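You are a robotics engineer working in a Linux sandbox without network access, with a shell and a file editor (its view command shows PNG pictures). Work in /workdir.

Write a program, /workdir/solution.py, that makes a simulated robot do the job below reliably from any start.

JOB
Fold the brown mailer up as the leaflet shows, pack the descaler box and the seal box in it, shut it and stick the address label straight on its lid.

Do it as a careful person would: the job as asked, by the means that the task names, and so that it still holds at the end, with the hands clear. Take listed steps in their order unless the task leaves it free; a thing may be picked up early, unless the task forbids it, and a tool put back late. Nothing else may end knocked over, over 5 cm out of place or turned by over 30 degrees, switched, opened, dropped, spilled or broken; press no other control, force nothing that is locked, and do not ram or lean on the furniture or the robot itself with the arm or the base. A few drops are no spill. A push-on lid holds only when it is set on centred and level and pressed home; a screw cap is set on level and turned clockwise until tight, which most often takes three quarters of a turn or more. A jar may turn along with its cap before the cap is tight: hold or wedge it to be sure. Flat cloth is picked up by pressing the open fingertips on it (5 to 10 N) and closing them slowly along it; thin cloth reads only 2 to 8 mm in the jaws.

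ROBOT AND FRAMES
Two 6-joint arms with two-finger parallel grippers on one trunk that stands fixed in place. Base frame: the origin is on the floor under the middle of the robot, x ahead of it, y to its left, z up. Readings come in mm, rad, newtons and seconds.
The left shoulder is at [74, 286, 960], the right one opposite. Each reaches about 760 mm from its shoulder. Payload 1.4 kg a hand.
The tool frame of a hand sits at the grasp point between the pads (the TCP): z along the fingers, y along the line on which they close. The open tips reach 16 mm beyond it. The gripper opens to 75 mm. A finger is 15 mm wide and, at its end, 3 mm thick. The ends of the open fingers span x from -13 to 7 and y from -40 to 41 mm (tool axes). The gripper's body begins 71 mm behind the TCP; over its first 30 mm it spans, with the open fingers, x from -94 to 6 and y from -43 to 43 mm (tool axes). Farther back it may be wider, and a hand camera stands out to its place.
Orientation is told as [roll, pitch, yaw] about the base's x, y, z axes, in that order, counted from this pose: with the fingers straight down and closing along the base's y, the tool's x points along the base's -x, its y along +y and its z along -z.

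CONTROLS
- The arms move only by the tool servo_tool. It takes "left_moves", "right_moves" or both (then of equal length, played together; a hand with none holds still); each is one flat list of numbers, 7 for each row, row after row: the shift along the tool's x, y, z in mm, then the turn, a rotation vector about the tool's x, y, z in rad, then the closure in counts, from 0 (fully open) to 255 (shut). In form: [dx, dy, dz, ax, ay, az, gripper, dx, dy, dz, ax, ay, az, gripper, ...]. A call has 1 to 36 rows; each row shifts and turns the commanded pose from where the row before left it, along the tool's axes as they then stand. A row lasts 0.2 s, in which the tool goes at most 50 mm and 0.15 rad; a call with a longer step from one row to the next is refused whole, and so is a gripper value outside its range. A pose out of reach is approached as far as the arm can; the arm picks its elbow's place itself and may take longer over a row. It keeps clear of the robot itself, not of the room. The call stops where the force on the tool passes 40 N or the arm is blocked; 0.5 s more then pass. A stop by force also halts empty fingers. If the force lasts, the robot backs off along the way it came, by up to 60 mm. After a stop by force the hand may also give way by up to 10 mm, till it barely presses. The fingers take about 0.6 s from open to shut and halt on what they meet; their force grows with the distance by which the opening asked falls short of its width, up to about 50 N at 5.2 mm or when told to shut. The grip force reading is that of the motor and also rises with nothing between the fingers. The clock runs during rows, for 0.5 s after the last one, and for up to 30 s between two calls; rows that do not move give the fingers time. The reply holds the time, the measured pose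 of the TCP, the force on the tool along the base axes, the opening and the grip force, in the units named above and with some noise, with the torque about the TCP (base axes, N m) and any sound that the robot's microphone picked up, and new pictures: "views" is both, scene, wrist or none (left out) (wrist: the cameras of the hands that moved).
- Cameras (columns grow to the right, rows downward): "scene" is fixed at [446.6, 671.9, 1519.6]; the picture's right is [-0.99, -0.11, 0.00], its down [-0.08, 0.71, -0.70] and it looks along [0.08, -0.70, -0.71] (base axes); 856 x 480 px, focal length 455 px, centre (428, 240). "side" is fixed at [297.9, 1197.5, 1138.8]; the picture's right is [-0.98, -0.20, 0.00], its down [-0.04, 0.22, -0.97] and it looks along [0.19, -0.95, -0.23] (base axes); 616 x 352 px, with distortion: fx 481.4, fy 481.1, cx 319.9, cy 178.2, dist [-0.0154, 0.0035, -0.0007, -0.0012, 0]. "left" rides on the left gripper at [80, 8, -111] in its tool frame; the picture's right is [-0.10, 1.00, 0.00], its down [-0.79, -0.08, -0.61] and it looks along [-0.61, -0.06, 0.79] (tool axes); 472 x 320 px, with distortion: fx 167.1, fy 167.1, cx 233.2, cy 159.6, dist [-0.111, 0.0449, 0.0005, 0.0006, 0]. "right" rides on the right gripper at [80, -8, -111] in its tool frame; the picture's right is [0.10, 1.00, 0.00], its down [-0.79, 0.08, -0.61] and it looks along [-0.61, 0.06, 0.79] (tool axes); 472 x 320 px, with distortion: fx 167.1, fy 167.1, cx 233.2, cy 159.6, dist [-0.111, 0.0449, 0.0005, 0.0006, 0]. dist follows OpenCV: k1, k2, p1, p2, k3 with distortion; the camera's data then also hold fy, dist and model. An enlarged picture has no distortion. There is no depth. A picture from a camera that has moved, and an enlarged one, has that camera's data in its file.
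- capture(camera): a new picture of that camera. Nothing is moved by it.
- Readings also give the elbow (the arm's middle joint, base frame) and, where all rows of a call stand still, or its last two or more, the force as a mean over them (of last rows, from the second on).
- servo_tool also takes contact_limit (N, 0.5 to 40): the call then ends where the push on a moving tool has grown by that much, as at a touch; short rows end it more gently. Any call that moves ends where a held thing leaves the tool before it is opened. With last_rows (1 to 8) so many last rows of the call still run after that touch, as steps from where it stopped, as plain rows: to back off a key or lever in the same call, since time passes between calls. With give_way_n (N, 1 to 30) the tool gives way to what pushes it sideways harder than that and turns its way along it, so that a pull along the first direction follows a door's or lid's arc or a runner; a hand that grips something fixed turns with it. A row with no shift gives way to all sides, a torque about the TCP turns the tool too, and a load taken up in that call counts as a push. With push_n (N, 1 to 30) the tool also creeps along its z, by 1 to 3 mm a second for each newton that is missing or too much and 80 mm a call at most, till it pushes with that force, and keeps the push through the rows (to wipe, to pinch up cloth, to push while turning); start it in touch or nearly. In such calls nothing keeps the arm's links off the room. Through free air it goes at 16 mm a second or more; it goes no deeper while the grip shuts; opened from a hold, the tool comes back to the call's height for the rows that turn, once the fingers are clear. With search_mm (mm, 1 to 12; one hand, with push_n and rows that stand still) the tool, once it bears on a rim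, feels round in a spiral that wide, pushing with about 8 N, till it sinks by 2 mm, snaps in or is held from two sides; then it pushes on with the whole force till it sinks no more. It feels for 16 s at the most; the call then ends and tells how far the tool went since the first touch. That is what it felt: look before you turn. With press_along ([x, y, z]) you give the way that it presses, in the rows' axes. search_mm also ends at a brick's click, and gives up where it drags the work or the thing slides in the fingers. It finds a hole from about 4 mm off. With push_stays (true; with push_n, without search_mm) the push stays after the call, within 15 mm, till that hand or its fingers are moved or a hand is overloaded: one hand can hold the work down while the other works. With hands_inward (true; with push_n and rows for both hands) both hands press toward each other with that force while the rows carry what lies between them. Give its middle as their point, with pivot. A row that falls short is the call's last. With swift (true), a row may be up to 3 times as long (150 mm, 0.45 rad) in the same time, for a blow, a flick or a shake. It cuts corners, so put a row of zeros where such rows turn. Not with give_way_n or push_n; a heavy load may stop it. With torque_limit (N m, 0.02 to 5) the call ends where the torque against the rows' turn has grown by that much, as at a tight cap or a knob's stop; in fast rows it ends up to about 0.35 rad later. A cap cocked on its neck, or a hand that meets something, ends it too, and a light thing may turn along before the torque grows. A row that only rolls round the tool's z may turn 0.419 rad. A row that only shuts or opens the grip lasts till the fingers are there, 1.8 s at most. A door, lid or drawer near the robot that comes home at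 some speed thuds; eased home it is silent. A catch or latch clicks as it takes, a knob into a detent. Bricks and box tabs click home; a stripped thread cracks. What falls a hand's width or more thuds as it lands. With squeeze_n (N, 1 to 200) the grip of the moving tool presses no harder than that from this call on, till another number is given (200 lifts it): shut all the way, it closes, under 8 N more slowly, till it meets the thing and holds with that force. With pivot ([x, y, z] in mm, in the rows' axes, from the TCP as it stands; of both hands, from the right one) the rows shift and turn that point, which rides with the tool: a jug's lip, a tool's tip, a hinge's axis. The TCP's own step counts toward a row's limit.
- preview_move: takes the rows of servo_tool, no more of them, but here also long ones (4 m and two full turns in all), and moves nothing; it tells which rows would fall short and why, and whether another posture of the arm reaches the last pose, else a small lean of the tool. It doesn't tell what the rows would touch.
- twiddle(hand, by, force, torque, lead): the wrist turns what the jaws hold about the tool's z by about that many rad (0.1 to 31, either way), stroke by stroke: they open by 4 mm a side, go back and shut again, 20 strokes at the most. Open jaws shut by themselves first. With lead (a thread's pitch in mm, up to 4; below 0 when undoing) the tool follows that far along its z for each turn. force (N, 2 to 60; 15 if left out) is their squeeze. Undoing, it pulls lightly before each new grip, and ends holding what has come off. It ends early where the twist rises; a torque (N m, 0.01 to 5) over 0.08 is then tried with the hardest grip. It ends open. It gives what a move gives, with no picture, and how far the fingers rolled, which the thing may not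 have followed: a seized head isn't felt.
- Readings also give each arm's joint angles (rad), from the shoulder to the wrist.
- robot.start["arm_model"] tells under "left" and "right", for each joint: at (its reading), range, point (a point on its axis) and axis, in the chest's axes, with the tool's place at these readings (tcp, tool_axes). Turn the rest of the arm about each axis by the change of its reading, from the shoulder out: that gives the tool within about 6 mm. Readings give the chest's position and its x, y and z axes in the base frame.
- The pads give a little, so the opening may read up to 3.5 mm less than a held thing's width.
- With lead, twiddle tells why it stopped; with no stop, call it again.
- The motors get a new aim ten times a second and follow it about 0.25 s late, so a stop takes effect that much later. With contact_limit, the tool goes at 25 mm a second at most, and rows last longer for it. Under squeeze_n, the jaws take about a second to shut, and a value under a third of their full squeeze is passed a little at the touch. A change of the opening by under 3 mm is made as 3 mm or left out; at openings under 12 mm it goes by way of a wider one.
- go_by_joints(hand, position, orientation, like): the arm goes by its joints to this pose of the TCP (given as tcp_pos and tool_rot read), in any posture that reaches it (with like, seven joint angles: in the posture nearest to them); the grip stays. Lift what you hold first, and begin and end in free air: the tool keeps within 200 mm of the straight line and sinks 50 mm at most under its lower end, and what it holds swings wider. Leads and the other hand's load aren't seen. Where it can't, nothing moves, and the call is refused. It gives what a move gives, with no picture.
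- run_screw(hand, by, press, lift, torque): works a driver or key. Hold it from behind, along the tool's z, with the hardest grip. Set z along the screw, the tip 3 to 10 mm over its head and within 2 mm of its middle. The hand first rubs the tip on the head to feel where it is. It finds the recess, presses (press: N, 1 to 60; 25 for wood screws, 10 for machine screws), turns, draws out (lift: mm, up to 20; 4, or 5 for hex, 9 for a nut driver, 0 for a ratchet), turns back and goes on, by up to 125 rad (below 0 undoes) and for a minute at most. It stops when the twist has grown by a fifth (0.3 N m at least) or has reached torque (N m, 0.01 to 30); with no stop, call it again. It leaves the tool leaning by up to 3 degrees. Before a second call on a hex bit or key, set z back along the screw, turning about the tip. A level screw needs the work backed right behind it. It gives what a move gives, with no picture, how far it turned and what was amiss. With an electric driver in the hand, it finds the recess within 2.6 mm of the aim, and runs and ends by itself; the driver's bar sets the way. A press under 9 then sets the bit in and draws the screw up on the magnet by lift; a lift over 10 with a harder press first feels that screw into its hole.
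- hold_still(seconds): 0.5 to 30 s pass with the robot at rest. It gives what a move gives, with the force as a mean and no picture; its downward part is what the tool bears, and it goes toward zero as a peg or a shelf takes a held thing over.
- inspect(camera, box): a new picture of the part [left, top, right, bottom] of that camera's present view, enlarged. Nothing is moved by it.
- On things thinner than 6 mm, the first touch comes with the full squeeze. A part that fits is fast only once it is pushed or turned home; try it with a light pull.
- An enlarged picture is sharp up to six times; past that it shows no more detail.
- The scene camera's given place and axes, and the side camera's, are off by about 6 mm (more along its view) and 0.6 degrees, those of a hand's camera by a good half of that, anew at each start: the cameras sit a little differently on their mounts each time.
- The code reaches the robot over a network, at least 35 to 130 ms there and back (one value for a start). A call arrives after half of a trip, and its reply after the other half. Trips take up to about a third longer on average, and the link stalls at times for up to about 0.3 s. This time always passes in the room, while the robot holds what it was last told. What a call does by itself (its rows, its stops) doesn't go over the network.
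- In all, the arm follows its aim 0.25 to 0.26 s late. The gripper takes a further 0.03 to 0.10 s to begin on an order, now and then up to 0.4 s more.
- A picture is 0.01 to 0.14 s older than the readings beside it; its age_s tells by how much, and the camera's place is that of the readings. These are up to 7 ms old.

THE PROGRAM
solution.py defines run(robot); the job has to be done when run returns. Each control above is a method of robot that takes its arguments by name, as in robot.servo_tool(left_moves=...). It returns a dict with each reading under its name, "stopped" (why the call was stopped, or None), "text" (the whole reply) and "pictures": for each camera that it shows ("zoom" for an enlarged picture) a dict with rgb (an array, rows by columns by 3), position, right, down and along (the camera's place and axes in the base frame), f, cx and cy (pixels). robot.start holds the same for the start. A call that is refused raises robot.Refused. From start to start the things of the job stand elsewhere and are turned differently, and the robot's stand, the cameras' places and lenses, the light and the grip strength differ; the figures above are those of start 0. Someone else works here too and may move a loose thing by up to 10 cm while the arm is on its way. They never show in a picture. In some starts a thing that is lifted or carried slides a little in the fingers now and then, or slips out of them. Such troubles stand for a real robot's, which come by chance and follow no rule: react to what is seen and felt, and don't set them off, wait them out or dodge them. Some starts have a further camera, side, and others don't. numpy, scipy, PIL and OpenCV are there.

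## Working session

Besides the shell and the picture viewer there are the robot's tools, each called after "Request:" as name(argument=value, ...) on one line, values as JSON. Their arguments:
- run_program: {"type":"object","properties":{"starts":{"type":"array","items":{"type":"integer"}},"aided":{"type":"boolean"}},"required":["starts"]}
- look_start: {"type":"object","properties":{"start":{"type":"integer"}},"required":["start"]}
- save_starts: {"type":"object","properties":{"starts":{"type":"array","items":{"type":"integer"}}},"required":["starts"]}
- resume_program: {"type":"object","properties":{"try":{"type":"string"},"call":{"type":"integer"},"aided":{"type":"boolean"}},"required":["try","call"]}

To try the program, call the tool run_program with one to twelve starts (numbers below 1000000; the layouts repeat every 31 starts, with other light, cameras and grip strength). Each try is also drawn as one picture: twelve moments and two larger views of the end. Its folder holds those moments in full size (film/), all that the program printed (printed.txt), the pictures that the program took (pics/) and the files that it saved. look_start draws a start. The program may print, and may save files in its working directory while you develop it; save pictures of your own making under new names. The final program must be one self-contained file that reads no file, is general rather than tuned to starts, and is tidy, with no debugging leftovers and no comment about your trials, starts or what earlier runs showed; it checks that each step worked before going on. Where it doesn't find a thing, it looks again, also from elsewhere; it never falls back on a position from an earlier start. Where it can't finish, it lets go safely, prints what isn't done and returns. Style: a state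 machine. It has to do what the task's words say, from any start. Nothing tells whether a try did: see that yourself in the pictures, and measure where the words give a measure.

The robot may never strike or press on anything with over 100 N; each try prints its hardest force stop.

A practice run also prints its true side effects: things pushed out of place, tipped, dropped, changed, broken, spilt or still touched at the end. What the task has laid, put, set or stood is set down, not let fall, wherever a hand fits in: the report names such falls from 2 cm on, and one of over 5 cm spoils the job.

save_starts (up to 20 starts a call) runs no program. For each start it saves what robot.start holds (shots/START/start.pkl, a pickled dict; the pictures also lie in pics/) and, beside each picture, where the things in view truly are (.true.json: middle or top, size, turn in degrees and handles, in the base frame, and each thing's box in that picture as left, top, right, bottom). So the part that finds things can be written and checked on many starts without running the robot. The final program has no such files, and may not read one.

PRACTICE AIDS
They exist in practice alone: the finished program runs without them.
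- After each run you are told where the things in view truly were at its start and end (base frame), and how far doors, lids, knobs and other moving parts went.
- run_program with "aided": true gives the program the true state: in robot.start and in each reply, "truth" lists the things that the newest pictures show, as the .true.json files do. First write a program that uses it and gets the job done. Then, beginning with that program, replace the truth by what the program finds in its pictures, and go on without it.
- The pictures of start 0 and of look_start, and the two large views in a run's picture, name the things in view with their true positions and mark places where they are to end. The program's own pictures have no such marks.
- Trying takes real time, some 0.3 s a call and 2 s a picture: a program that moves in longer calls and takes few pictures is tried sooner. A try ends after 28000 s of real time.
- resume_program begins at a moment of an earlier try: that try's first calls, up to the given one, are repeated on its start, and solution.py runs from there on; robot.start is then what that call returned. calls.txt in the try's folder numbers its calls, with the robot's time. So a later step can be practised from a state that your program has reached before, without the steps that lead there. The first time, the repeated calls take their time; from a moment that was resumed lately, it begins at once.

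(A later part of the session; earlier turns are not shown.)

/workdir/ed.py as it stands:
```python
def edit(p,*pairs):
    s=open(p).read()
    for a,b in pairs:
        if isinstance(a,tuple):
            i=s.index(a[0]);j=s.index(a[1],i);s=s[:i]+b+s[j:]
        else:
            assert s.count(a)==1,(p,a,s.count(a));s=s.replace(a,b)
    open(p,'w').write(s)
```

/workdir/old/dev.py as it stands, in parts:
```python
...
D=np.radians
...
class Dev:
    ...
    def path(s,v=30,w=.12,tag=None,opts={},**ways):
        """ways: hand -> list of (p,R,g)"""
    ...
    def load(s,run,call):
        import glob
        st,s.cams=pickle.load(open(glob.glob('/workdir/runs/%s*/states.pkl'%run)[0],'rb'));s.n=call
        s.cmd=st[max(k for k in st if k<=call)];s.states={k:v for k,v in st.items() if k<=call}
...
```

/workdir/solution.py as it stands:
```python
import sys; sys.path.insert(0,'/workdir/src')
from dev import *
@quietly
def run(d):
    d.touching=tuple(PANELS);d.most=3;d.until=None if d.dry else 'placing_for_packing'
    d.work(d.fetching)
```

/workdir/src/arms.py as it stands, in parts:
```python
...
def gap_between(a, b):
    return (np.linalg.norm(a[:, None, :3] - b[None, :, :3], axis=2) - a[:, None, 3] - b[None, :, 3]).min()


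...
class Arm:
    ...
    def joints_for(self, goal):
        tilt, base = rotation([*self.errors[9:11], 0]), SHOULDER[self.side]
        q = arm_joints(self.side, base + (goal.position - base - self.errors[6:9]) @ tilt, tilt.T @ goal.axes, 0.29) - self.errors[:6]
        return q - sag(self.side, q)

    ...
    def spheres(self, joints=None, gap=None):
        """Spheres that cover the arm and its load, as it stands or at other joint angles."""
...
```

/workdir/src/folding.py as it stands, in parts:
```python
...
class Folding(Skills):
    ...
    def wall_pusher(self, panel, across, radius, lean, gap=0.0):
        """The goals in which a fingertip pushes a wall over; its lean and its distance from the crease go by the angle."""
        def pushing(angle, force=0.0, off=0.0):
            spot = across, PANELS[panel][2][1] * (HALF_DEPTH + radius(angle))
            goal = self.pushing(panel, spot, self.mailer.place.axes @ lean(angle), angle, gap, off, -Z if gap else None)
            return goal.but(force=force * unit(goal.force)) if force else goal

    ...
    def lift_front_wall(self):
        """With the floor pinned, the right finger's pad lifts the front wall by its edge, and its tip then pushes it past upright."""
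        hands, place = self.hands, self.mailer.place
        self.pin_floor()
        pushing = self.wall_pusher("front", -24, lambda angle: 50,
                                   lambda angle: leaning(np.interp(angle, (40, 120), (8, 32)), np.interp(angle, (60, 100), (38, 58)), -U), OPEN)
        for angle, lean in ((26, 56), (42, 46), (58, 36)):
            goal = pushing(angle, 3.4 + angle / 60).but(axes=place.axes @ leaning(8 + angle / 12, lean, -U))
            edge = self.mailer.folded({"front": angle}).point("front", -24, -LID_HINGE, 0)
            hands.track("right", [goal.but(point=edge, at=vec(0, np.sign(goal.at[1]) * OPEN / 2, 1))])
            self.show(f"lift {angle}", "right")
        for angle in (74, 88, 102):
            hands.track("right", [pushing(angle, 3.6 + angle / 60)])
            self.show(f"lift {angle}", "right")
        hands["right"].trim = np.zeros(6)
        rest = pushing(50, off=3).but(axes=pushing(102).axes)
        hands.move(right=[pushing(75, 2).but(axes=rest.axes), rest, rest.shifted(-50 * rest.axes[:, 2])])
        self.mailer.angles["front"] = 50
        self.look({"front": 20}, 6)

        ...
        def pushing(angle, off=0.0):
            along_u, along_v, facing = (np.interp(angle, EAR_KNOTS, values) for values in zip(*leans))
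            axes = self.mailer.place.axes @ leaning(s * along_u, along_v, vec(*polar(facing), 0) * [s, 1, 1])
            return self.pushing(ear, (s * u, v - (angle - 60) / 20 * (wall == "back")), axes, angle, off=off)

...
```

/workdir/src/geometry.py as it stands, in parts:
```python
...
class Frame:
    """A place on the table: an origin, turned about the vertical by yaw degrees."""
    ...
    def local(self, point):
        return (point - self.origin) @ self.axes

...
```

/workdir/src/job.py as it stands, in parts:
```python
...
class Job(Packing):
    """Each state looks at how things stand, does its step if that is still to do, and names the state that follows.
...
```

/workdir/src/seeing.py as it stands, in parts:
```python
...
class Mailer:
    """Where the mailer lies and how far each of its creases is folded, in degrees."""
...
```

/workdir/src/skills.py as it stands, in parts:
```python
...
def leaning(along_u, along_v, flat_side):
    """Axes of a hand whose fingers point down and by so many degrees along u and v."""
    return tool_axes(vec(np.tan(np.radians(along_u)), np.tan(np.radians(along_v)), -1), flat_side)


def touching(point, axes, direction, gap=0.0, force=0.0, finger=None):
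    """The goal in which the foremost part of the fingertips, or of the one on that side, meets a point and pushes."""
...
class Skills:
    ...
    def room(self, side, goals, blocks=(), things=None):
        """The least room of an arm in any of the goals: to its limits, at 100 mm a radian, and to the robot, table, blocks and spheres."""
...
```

```bash
cd /workdir && for s in 1 4 7; do echo == $s; awk '/MARK raising_front/{c++} c>=1 && !/checkpoint/{print} /MARK folding_right_ears/{exit}' runs/092_start$s/log.txt | cut -c1-170 | head -32; done; echo; awk '/MARK raising_front/{c++} c>=1 && !/checkpoint/{print} /MARK folding_right_ears/{exit}' runs/089_start1/log.txt | cut -c1-170 | head -30; sed -n '/def lift_front_wall/,/def close_on/p' old/src_092/folding.py
```

```text
== 1
#184 MARK raising_front t318 | 406,203,741 y6 B=93 lbe=-33 rbe=-33 TF=-25
#189 lifted |l e-1,1,-1 F0,0,1 o4 g2.4 | 404,286,768 y6 t10 B=90 lbe=-33 LO=1 LID=1 rbe=-33 TF=-18
#193 under |r e2,1,1 F0,2,-2 o9 | 404,287,768 y6 t10 B=90 lbe?-33 lfe=1 LO=1 LID=1 rbe?-33 TF=-18
#199   seen q0.81 [401.9 293.5] 6.5 front=18~1 back=87~1 lid=3~1 | 409,291,747 y6 t5 B=91 lbe?-33 lfe=1 LID=2 rbe?-33 TF=-19
#204 pinned |l e-1,1,-2 F-0,0,-17 o39 |r e2,3,1 F0,2,-2 o9 | 409,291,741 y6 B=91 F=13 lbe=-33 lfe=1 LID=2 rbe=-33 TF?-19
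#205 lift 25 |r e-2,8,-3 F-0,-0,5 o31 | 409,291,741 y6 B=91 F=27 lbe=-33 lfe=1 LID=2 rbe=-33 TF?-19
#206 lift 42 |r e-3,1,-12 F-0,0,5 o42 | 409,291,742 y6 B=91 F=29 lbe=-33 lfe=1 LID=2 rbe=-33 TF?-19
#207 lift 58 |r e-5,-9,-20 F1,4,3 o52 | 408,292,741 y6 B=91 F=33 lbe=-33 lfe=1 LID=2 rbe=-33 TF?-19
#208 lift 72 |r e-8,-8,-29 F1,5,3 o60 | 407,296,741 y4 B=90 F=34 lbe=-33 lfe=1 LID=2 rbe=-33 TF?-19
   #209 extra {'stopped in row 2 (right hand)': 'the arm was blocked (hand on something outside); the commanded pose is now the measured one'}
#211 lift 87 |r e-14,-9,-30 F0,3,3 o56 | 405,303,741 y0 B=89 F=36 lbe=-33 lfe=1 LID=2 rbe=-33 TF?-19
   #212 extra {'stopped in row 2 (right hand)': 'the arm was blocked (hand on something outside); the commanded pose is now the measured one'}
#214 lift 102 |r e-15,-15,-29 F1,5,1 o46 | 403,307,741 y-1 B=88 F=40 lbe=-33 lfe=1 LID=2 rbe=-33 TF?-19
#221 again |r e0,-0,-1 F-1,-2,-1 o13 | 403,307,741 y-1 B=88 F=18 lbe=-33 lfe=1 LID=2 rbe=-33 TF?-19
#222 push 70 |r e-3,5,4 F-0,-2,-1 o6 | 403,307,741 y-1 B=88 F=18 lbe=-33 lfe=1 LID=2 rbe=-33 TF?-19
#223 push 90 |r e-4,7,8 F-0,-1,-2 o9 | 403,307,741 y-1 B=88 F=18 lbe=-33 lfe=1 LID=2 rbe=-33 TF?-19
#224 push 110 |r e-10,4,-2 F-0,-2,-1 o16 | 403,307,741 y-1 B=88 F=18 lbe=-33 lfe=1 LID=2 rbe=-33 TF?-19
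#225 push 130 |r e-12,-10,-20 F-0,-1,-1 o19 | 403,307,741 y-1 B=88 F=18 lbe=-33 lfe=1 LID=2 rbe=-33 TF?-19
#226 push 140 |r e-13,-15,-30 F-0,-1,-2 o22 | 403,307,741 y-1 B=88 F=18 lbe=-33 lfe=1 LID=2 rbe=-33 TF?-19
#235 press 0.55 [ 41. -10.   3.] |l e-9,9,-31 F-1,2,-1 o10 |r e1,1,-0 F0,2,-9 o90 | 403,307,741 y-1 B=88 F=18 lbe?-33 lfe=1 LID=2 rbe=-33 TF?-19
#242   seen q0.77 [396.5 310.5] -0.5 front=22~1 back=88~1 lid=4~2 | 403,307,741 y-1 B=88 F=18 lbe?-33 lfe=1 LID=2 rbe=-33 TF=-19
#243 MARK raising_front t406 | 403,307,741 y-1 B=88 F=18 lbe?-33 lfe=1 LID=2 rbe=-33 TF=-19
#248 lifted |l e-0,-1,1 F-2,1,2 o8 g2.4 | 394,292,764 y-1 t9 B=89 F=18 lbe=-33 lfe=1 LID=2 rbe=-33 TF=-20
#253 under |r e7,-4,2 F-0,-1,-2 o22 | 394,292,764 y-1 t9 B=89 F=18 lbe?-33 lfe=1 LID=2 rbe?-33 TF=-20
#259   seen q0.71 [391.9 295.5] -0.3 front=30~1 back=91~1 lid=1~1 | 399,291,741 y-1 B=90 F=18 lbe?-33 lfe=1 LID=2 rbe?-33 TF=-20
#264 pinned |l e0,-1,-2 F-1,1,-13 o31 |r e6,-3,2 F-0,-1,-2 o22 | 399,291,741 y-1 B=90 F=18 lbe=-33 lfe=1 LID=2 rbe=-33 TF?-20
#265 lift 25 |r e4,5,4 F-1,-4,2 o14 | 399,291,741 y-1 B=90 F=31 lbe=-33 lfe=1 LID=2 rbe=-33 TF?-20
#266 lift 42 |r e2,-6,-2 F-0,-1,2 o24 | 399,291,741 y-1 B=90 F=35 lbe=-33 lfe=1 LID=2 rbe=-33 TF?-20
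#267 lift 58 |r e-1,-7,-5 F0,2,0 o28 | 398,293,741 y-2 B=90 F=46 lbe=-33 lfe=1 LID=2 rbe=-33 TF?-20
#268 lift 72 |r e-7,-8,-11 F1,4,-0 o32 | 398,296,741 y-4 B=89 F=51 lbe=-33 lfe=1 LID=2 rbe=-33 TF?-20
#269 lift 87 |r e-8,-3,-7 F1,4,-0 o27 | 397,297,741 y-4 B=89 F=73 lbe=-33 lfe=1 LID=2 rbe=-33 TF?-20
#270 lift 102 |r e-3,0,-1 F1,4,-1 o13 | 397,297,741 y-4 B=89 F=95 lbe?-33 lfe=1 LID=2 rbe=-33 TF?-20
== 4
#172 MARK raising_front t290 | 391,208,741 y5 B=92 lbe=-36 LID=-10 rbe=-36 TF=-1
#177 lifted |l e-1,-1,-1 F0,-0,1 o4 g2.4 | 389,283,767 y5 t10 B=90 lbe=-36 LID=-10 rbe=-36
#182 under |r e3,-2,1 F-0,2,-2 o10 | 389,283,767 y5 t10 B=90 lbe?-36 lfe=2 LID=-10 rbe?-36
#188   seen q0.71 [396.7 288.2] 5.3 front=17~1 back=85~1 lid=-9~1 | 392,285,747 y4 t5 B=90 lbe?-36 lfe=1 LID=-9 rbe?-36
#191 pinned |l e-2,0,-0 F0,-0,-18 o35 |r e1,-0,1 F-0,2,-2 o9 | 392,285,741 y4 B=90 F=14 lbe=-36 lfe=1 LID=-9 rbe=-36
#192 lift 25 |r e-4,3,-12 F-0,-1,6 o38 | 392,285,741 y4 B=90 F=17 lbe=-36 lfe=1 LID=-9 rbe=-36
#193 lift 42 |r e-4,-3,-16 F0,1,5 o45 | 392,285,741 y4 B=90 F=26 lbe=-36 lfe=1 LID=-9 rbe=-36
#194 lift 58 |r e-6,-8,-19 F1,5,3 o50 | 392,286,741 y4 B=90 F=34 lbe=-36 lfe=1 LID=-9 rbe=-36
#195 lift 72 |r e-9,-8,-27 F2,6,3 o59 | 391,291,741 y2 B=89 F=36 lbe=-36 lfe=1 LID=-9 rbe=-36
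#196 lift 87 |r e-13,-11,-30 F2,6,4 o74 | 391,297,741 y0 B=88 F=39 lbe=-36 lfe=1 LID=-9 rbe=-36
#197 lift 102 |r e-15,-11,-24 F3,7,3 o79 | 391,301,741 y-2 B=88 F=53 lbe=-36 lfe=1 LID=-9 rbe=-36
#202 again |r e1,1,-0 F-0,0,-0 o4 | 391,301,741 y-2 B=88 F=23 lbe=-36 lfe=1 LID=-9 rbe=-36
#203 push 70 |r e-4,6,2 F0,1,0 o7 | 391,301,741 y-2 B=88 F=23 lbe=-36 lfe=1 LID=-9 rbe=-36
#204 push 90 |r e-5,11,6 F-0,-0,0 o6 | 391,301,741 y-2 B=88 F=23 lbe=-36 lfe=1 LID=-9 rbe=-36
#205 push 110 |r e-9,6,-1 F0,0,-0 o1 | 391,301,741 y-2 B=88 F=23 lbe=-36 lfe=1 LID=-9 rbe=-36
#206 push 130 |r e-10,-10,-19 F0,1,-1 o4 | 391,301,741 y-2 B=88 F=23 lbe=-36 lfe=1 LID=-9 rbe=-36
#207 push 140 |r e-15,-15,-30 F-0,1,-1 o4 | 391,301,741 y-2 B=88 F=23 lbe?-36 lfe=1 LID=-9 rbe=-36
   #208 extra {'stopped in row 7 (right hand)': 'the arm was blocked; the commanded pose is now the measured one'}
   #210 extra {'stopped in row 2 (right hand)': 'the arm was blocked; the commanded pose is now the measured one'}
   #218 extra {'stopped in row 8 (right hand)': 'the arm was blocked; the commanded pose is now the measured one'}
   #219 extra {'stopped in row 2 (right hand)': 'the arm was blocked; the commanded pose is now the measured one'}
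Trouble in raising front: a move was cut short: stopped in row 2 (right hand): the arm was blocked; the commanded pose is now the measured one
#219 TROUBLE a move was cut short: stopped in row 2 (right hand): the arm was blocked; the commanded pose is now the measured one ['94, in raising_front', '184, in raise_
#219 trouble |l e0,0,0 F0,0,0 o0 |r e0,0,0 F0,0,0 o0 | 391,301,741 y-2 B=88 F=23 lbe?-36 lfe=1 LID=-9 rbe=-36
#229   seen q0.86 [395.3 302.8] -1.9 front=20~5 back=89~1 lid=-9~1 | 391,298,741 y-2 B=87 F?23 lbe=-36 lfe=1 LID=-9 rbe=-36
#234   seen q0.90 [395.2 301.1] -2.0 front=21~6 back=88~1 lid=-9~1 | 391,298,741 y-2 B=87 F=23 lbe=-36 lfe=1 LID=-9 rbe?-36
#234 MARK raising_front t384 | 391,298,741 y-2 B=87 F=23 lbe=-36 lfe=1 LID=-9 rbe?-36
#240 lifted |l e-1,-1,-1 F0,-0,2 o4 g2.4 | 389,289,768 y-2 t11 B=85 F=23 lbe=-36 lfe?1 LID=-10 rbe=-36 TF=-1
#245 under |r e1,0,0 F-0,3,-1 o6 | 389,289,768 y-2 t11 B=84 F=23 lbe?-36 lfe=1 LID=-10 rbe?-36 TF=-1
#251   seen q0.85 [397.2 292.6] -1.4 front=25~1 back=87~1 lid=-10~1 | 393,289,741 y-2 B=86 F=23 lbe?-36 lfe=1 LID=-10 rbe?-36
#255 pinned |l e-4,1,-1 F0,0,-19 o38 |r e1,1,0 F-0,3,-1 o5 | 393,289,741 y-2 B=86 F=23 lbe=-36 lfe=1 LID=-10 rbe=-36
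#256 lift 25 |r e-5,10,1 F0,0,5 o36 | 393,289,741 y-2 B=86 F=32 lbe=-36 lfe=1 LID=-10 rbe=-36
== 7
#198 MARK raising_front t350 | 392,223,741 y10 B=98 lbe=-45 LID=-9 rbe=-45 TF=-1
#203 lifted |l e-2,0,-1 F-0,0,1 o6 g2.5 | 387,294,768 y10 t10 B=95 lbe=-45 LO=3 LID=-8 rbe=-45 TF=1
#207 under |r e4,-4,1 F-0,2,-2 o12 | 387,294,768 y10 t10 B=95 lbe?-45 LO=3 LID=-8 rbe?-45 TF=1
#213   seen q0.61 [404.  288.9] 8.7 front=15~1 back=91~1 lid=-6~2 | 390,297,746 y10 t4 B=96 lbe?-45 LID=-8 rbe?-45 TF=1
#218 pinned |l e-3,1,2 F0,0,-18 o39 |r e3,-3,1 F-0,2,-2 o12 | 390,298,741 y10 B=96 F=12 lbe=-45 LID=-8 rbe=-45 TF?1
#219 lift 25 |r e3,3,-7 F-1,-1,5 o31 | 390,298,741 y10 B=96 F=20 lbe=-45 LID=-8 rbe=-45 TF?1
#220 lift 42 |r e3,-5,-16 F-0,2,4 o42 | 390,298,741 y10 B=96 F=24 lbe=-45 LID=-8 rbe=-45 TF?1
#221 lift 58 |r e2,-11,-19 F0,6,3 o48 | 390,298,741 y10 B=96 F=33 lbe=-45 LID=-8 rbe=-45 TF?1
#222 lift 72 |r e-4,-10,-29 F0,6,3 o56 | 389,301,741 y8 B=95 F=34 lbe=-45 LID=-8 rbe=-45 TF?1
   #223 extra {'stopped in row 2 (right hand)': 'the arm was blocked (hand on something outside); the commanded pose is now the measured one'}
#225 lift 87 |r e-12,-10,-29 F0,3,3 o52 | 387,311,741 y4 B=93 F=36 lbe=-45 LID=-8 rbe=-45 TF?1
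   #226 extra {'stopped in row 2 (right hand)': 'the arm was blocked (hand on something outside); the commanded pose is now the measured one'}
#228 lift 102 |r e-13,-14,-28 F1,6,1 o43 | 386,317,741 y4 B=92 F=39 lbe=-45 LID=-8 rbe=-45 TF?1
#235 again |r e1,-1,-2 F-1,-3,-1 o11 | 386,317,741 y4 B=92 F=19 lbe=-45 LID=-8 rbe=-45 TF?1
#236 push 70 |r e2,4,5 F-0,-1,-1 o7 | 386,317,741 y4 B=92 F=19 lbe=-45 LID=-8 rbe=-45 TF?1
#237 push 90 |r e-5,5,5 F-0,-1,-1 o7 | 386,317,741 y4 B=92 F=19 lbe=-45 LID=-8 rbe=-45 TF?1
#238 push 110 |r e-10,-2,-7 F-0,-0,-2 o8 | 386,317,741 y4 B=92 F=19 lbe=-45 LID=-8 rbe=-45 TF?1
#239 push 130 |r e-12,-10,-17 F0,0,-2 o17 | 386,317,741 y4 B=92 F=19 lbe=-45 LID=-8 rbe=-45 TF?1
#240 push 140 |r e-14,-14,-30 F-0,-0,-2 o19 | 386,317,741 y4 B=92 F=19 lbe?-45 LID=-8 rbe=-45 TF?1
#247 press 0.55 [ 58. -17.   4.] |l e4,9,-28 F-1,2,-2 o10 |r e0,1,0 F1,3,-10 o90 | 386,317,741 y4 B=92 F=19 lbe?-45 LID?-8 rbe=-45 TF?1
#248 press 0.8 [ 55. -18.   5.] |l e-3,-1,2 F0,4,-20 o54 |r e0,0,-0 F1,3,-10 o89 | 386,318,741 y4 B=92 F=19 lbe?-45 LID?-8 rbe=-45 TF?1
#249 press 0.95 [ 54. -18.   5.] |l e-1,-0,0 F0,5,-24 o62 |r e0,0,-0 F1,3,-10 o89 | 386,318,741 y4 B=92 F=19 lbe?-45 LID?-8 rbe=-45 TF?1
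#250 press 1 [ 54. -17.   6.] |l e-0,0,0 F0,5,-25 o64 |r e0,0,-0 F1,3,-10 o89 | 386,318,741 y4 B=92 F=19 lbe?-45 LID?-8 rbe=-45 TF?1
#251 press 1 [ 54. -17.   6.] |l e0,-0,-0 F0,5,-25 o64 |r e-0,0,0 F1,3,-10 o89 | 386,318,741 y4 B=92 F=19 lbe?-45 LID?-8 rbe=-45 TF?1
#252 press 1 [ 54. -17.   6.] |l e0,0,0 F0,5,-25 o64 |r e0,0,-0 F1,3,-10 o89 | 386,318,741 y4 B=92 F=19 lbe?-45 LID?-8 rbe=-45 TF?1
#253 press 1 [ 54. -17.   6.] |l e-0,-0,-0 F0,5,-25 o64 |r e0,-0,0 F1,3,-10 o89 | 386,318,741 y4 B=92 F=19 lbe?-45 LID?-8 rbe=-45 TF?1
#254 press 1 [ 54. -17.   6.] |l e0,-0,0 F0,5,-25 o64 |r e0,0,-0 F1,3,-10 o89 | 386,318,741 y4 B=92 F=19 lbe?-45 LID?-8 rbe=-45 TF?1
#255 press 1 [ 54. -17.   6.] |l e0,-0,-0 F0,5,-25 o64 |r e0,-0,0 F1,3,-10 o89 | 386,318,741 y4 B=92 F=19 lbe?-45 LID?-8 rbe=-45 TF?1
#256 press 1 [ 54. -17.   6.] |l e0,0,0 F0,5,-25 o64 |r e0,0,-0 F1,3,-10 o90 | 386,318,741 y4 B=92 F=19 lbe?-45 LID?-8 rbe=-45 TF?1
#257 press 1 [ 54. -17.   6.] |l e0,-0,0 F0,5,-25 o64 |r e0,-0,0 F1,3,-10 o90 | 386,318,741 y4 B=92 F=19 lbe?-45 LID?-8 rbe=-45 TF?1
#258 press 1 [ 54. -17.   6.] |l e0,0,-0 F0,5,-25 o64 |r e-0,0,0 F1,3,-10 o89 | 386,318,741 y4 B=92 F=19 lbe?-45 LID?-8 rbe=-45 TF?1
#259 press 1 [ 54. -17.   6.] |l e-0,-0,0 F0,5,-25 o64 |r e0,-0,0 F1,3,-10 o89 | 386,318,741 y4 B=92 F=19 lbe?-45 LID?-8 rbe=-45 TF?1

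#186 MARK raising_front | 408,195,741 y7 B=92 lbe=-29 LID=-2 rbe=-29 TF=-1
#191 lifted |l e-2,1,-2 F-0,0,2 o7 g2.4 | 404,288,767 y7 t10 B=89 lbe=-29 LO=1 rbe=-29 TF=1
#196 under |r e2,-4,1 F-0,3,-2 o12 | 404,288,767 y7 t10 B=89 lbe?-29 lfe=1 LO=1 rbe?-29 TF=1
   seen  q0.74 ~3 ~1 ~1 [402.1 293. ] 7.7 front=15 back=86 flap=2 lbe=-36 rbe=-36
#206 pinned |l e-2,0,-1 F-0,0,-19 o42 |r e1,-3,2 F-0,2,-2 o11 | 409,291,741 y7 B=90 F=10 lbe=-29 lfe=1 rbe=-29 TF?1
#207 lift 25 |r e2,-0,-5 F-1,1,4 o35 | 409,291,741 y7 B=90 F=20 lbe=-29 lfe=1 rbe=-29 TF?1
#208 lift 45 |r e1,-4,-9 F-0,3,3 o45 | 409,291,741 y7 B=90 F=32 lbe=-29 lfe=1 rbe=-29 TF?1
#209 lift 65 |r e-6,-7,-11 F1,5,2 o52 | 408,294,741 y5 B=90 F=45 lbe=-29 lfe=1 rbe=-29 TF?1
#210 lift 85 |r e-8,0,-4 F1,5,1 o43 | 407,294,741 y5 B=89 F=78 lbe=-29 lfe=1 rbe=-29 TF?1
#211 lift 102 |r e-5,4,2 F1,5,0 o27 | 407,294,741 y5 B=89 F=100 lbe?-29 lfe=1 rbe=-29 TF?1
#216 again |r e-0,-0,0 F0,2,-1 o7 | 407,294,741 y5 B=89 F=48 lbe=-29 lfe=1 rbe=-29 TF?1
#217 push 70 |r e-6,1,-9 F1,2,0 o15 | 407,294,741 y5 B=89 F=60 lbe=-29 lfe=1 rbe=-29 TF?1
#218 push 90 |r e-6,2,-7 F0,3,0 o23 | 407,294,741 y5 B=89 F=85 lbe=-29 lfe=1 rbe=-29 TF?1
#219 push 110 |r e-3,-4,-8 F0,5,-1 o23 | 407,294,741 y5 B=89 F=101 lbe=-29 lfe=1 rbe=-29 TF?1
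#220 push 130 |r e-2,-1,-1 F-0,3,-3 o18 | 407,294,741 y5 B=89 F=126 lbe=-29 rbe=-29 TF?1
#221 push 140 |r e-2,-1,0 F0,6,-6 o41 | 407,294,741 y5 B=89 F=135 lbe=-29 lfe=-2 rbe=-29 rfe=-2 TF?1
#227 press 0.55 [ 50. -24.  28.] |l e-0,1,-5 F-0,3,-12 o35 |r e-1,-1,-5 F-1,0,-7 o84 | 407,294,741 y5 B=89 F=142 lbe?-29 lfe=-12 rbe=-29 rfe=-12 TF?1
#228 press 0.8 [ 49. -23.  25.] |l e-1,1,-3 F-0,4,-19 o55 |r e-1,-2,-3 F-1,1,-8 o85 | 407,294,741 y5 B=89 F=146 lbe?-29 lfe=-19 rbe=-29 rfe=-19 TF?1
#229 press 0.95 [ 49. -21.  23.] |l e-1,1,-2 F-0,5,-23 o66 |r e-1,-0,-2 F-1,1,-8 o87 | 407,294,741 y5 B=89 F=148 lbe?-29 lfe=-26 rbe=-29 rfe=-26 TF?1
#230 press 1 [ 48. -21.  21.] |l e-1,1,-2 F-0,5,-24 o70 |r e-0,-1,-1 F-1,1,-8 o87 | 407,294,741 y5 B=89 F=150 lbe?-29 lfe=-33 rbe=-29 rfe=-33 TF?1
#231 press 1 [ 48. -20.  20.] |l e-0,1,-1 F-0,5,-25 o71 |r e-1,-0,-1 F-0,1,-8 o87 | 407,294,741 y5 B=89 F=152 lbe?-29 lfe=-41 rbe=-29 rfe=-41 TF?1
#232 press 1 [ 49. -18.  17.] |l e1,1,-3 F-0,5,-24 o70 |r e-1,-1,-2 F-1,1,-8 o86 | 407,294,741 y5 B=89 F=156 lbe?-29 lfe=-54 rbe=-29 rfe=-54 TF?1
   seen  q0.82 ~1 ~1 ~1 [396.5 326.7] 7.9 front=91 back=88 flap=2 lfe=-28 lbe=-36 rfe=-28 rbe=-36
#241 MARK folding_right_ears | 404,323,742 y7 B=88 F=91 lbe?-29 lfe=-29 rbe=-29 rfe=-29 TF=1
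```

```bash
cd /workdir && python3 - <<'E'
from ed import edit
edit('src/folding.py',
('''        pushing = self.wall_pusher("front", -24, lambda angle: 50,
                                   lambda angle: leaning(np.interp(angle, (40, 120), (8, 32)), np.interp(angle, (60, 100), (38, 58)), -U), OPEN)
        for angle, lean in ((26, 56), (42, 46), (58, 36)):
            goal = pushing(angle, 3.4 + angle / 60).but(axes=place.axes @ leaning(8 + angle / 12, lean, -U))
''','''        pushing = self.wall_pusher("front", -24, lambda angle: 52, lambda angle: leaning(36, np.interp(angle, (60, 100), (40, 58)), -U), OPEN)
        for angle, lean in ((24, (18, 56)), (36, (28, 49)), (48, (34, 42)), (60, (36, 36))):
            goal = pushing(angle, 3.6 + angle / 60).but(axes=place.axes @ leaning(*lean, -U))
'''))
E
sed -i "s/d.until=None if d.dry else 'placing_for_packing'/d.until='folding_right_ears' if d.dry else 'placing_for_packing'/" solution.py; for n in 0 1; do timeout 500 python3 mock.py $n 2>&1 | grep -v '^#' | head -40; done
```

```text
MOCK raising_back raise_back_wall 110 {'arms': 13}
MOCK raising_back raise_back_wall 112 {'arms': 14}
MOCK raising_back lift_off 161 {'arms': 11}
MOCK raising_front swing 101 {'left reach': ((0.08), '[21. 30. 70. 83. 62. 18.]')}
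MOCK raising_front lift_front_wall 168 {'arms': 20}
MOCK raising_front lift_front_wall 171 {'arms': 13}
MOCK raising_front lift_front_wall 175 {'arms': 17}
mock done []
MOCK raising_back raise_back_wall 110 {'arms': 13}
MOCK raising_back raise_back_wall 112 {'arms': 14}
MOCK raising_back lift_off 161 {'arms': 11}
MOCK raising_front swing 101 {'left reach': ((0.08), '[21. 30. 70. 83. 62. 18.]')}
MOCK raising_front lift_front_wall 168 {'arms': 20}
MOCK raising_front lift_front_wall 171 {'arms': 13}
MOCK raising_front lift_front_wall 175 {'arms': 17}
mock done []
```

```bash
cd /workdir && cat > /tmp/t1.py <<'E'
import sys,pickle; sys.path.insert(0,'/workdir/src')
from dev import *
class R:
    start=pickle.load(open('/workdir/shots/0/start.pkl','rb'))
d=Job(R());place=Frame(405,292,7);d.mailer=Mailer(place,{'back':90})
def sph(s,g): return d.hands[s].spheres(d.hands[s].joints_for(g),g.gap)
for pin,lean in (((28,13),(0,4)),((28,22),(0,0)),((28,13),(-10,4)),((20,15),(-14,0)),((15,18),(-18,0))):
  L=touching(place(*pin,CARD),place.axes@leaning(*lean,-U),-Z,0,18);a=sph('left',L);print(pin,lean,'left room',round(d.room('left',[L])),'mailer',gap_between(a[a[:,3]>11],d.mailer.spheres()).round())
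  for ul in (36,):
    pushing=d.wall_pusher("front", -24, lambda angle: 52, lambda angle: leaning(ul, np.interp(angle, (60, 100), (40, 58)), -U), OPEN)
    for ang in (74,88,102):
        b=sph('right',pushing(ang));D=np.linalg.norm(a[:,None,:3]-b[None,:,:3],axis=2)-a[:,None,3]-b[None,:,3];i,j=np.unravel_index(D.argmin(),D.shape);print('  ',ang,D.min().round(),i,j,place.local(a[i,:3]).round(),place.local(b[j,:3]).round())
E
python3 /tmp/t1.py
```

```text
(28, 13) (0, 4) left room 42 mailer 7.0
   74 21.0 28 66 [-19.   4. 137.] [-20. -30. 113.]
   88 12.0 28 66 [-19.   4. 137.] [-20. -24. 121.]
   102 5.0 28 66 [-19.   4. 137.] [-19. -18. 124.]
(28, 22) (0, 0) left room 43 mailer -8.0
   74 37.0 28 66 [-19.  22. 137.] [-20. -30. 113.]
   88 29.0 28 66 [-19.  22. 137.] [-20. -24. 121.]
   102 22.0 28 66 [-19.  22. 137.] [-19. -18. 124.]
(28, 13) (-10, 4) left room 38 mailer 6.0
   74 19.0 30 64 [-41.   3. 151.] [-30. -44. 134.]
   88 15.0 30 64 [-41.   3. 151.] [-29. -41. 140.]
   102 10.0 30 66 [-41.   3. 151.] [-19. -18. 124.]
(20, 15) (-14, 0) left room 35 mailer -1.0
   74 32.0 30 64 [-39.  15. 156.] [-30. -44. 134.]
   88 26.0 30 66 [-39.  15. 156.] [-20. -24. 121.]
   102 20.0 30 66 [-39.  15. 156.] [-19. -18. 124.]
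(15, 18) (-18, 0) left room 31 mailer -4.0
   74 35.0 30 64 [-33.  18. 160.] [-30. -44. 134.]
   88 29.0 30 66 [-33.  18. 160.] [-20. -24. 121.]
   102 23.0 30 66 [-33.  18. 160.] [-19. -18. 124.]
```

```bash
cd /workdir && python3 - <<'E'
from ed import edit
edit('src/folding.py',
('''np.interp(angle, (60, 100), (40, 58)), -U), OPEN)
        for angle, lean in ((24, (18, 56)), (36, (28, 49)), (48, (34, 42)), (60, (36, 36))):
            goal = pushing(angle, 3.6 + angle / 60).but(axes=place.axes @ leaning(*lean, -U))
''','''np.interp(angle, (60, 100), (40, 58)), -U), 42)
        for angle, lean, gap in ((24, (18, 56), 68), (36, (28, 49), 60), (48, (34, 42), 51), (60, (36, 36), 42)):
            goal = pushing(angle, 3.6 + angle / 60).but(axes=place.axes @ leaning(*lean, -U), gap=gap)
'''),('np.sign(goal.at[1]) * OPEN / 2, 1))])','np.sign(goal.at[1]) * gap / 2, 1))])'))
E
for n in 0; do timeout 500 python3 mock.py $n 2>&1 | grep -v '^#' | head -40; done
```

```text
MOCK raising_back raise_back_wall 110 {'arms': 13}
MOCK raising_back raise_back_wall 112 {'arms': 14}
MOCK raising_back lift_off 161 {'arms': 11}
MOCK raising_front swing 101 {'left reach': ((0.08), '[21. 30. 70. 83. 62. 18.]')}
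MOCK raising_front lift_front_wall 171 {'arms(aim)': 4}
mock done []
```

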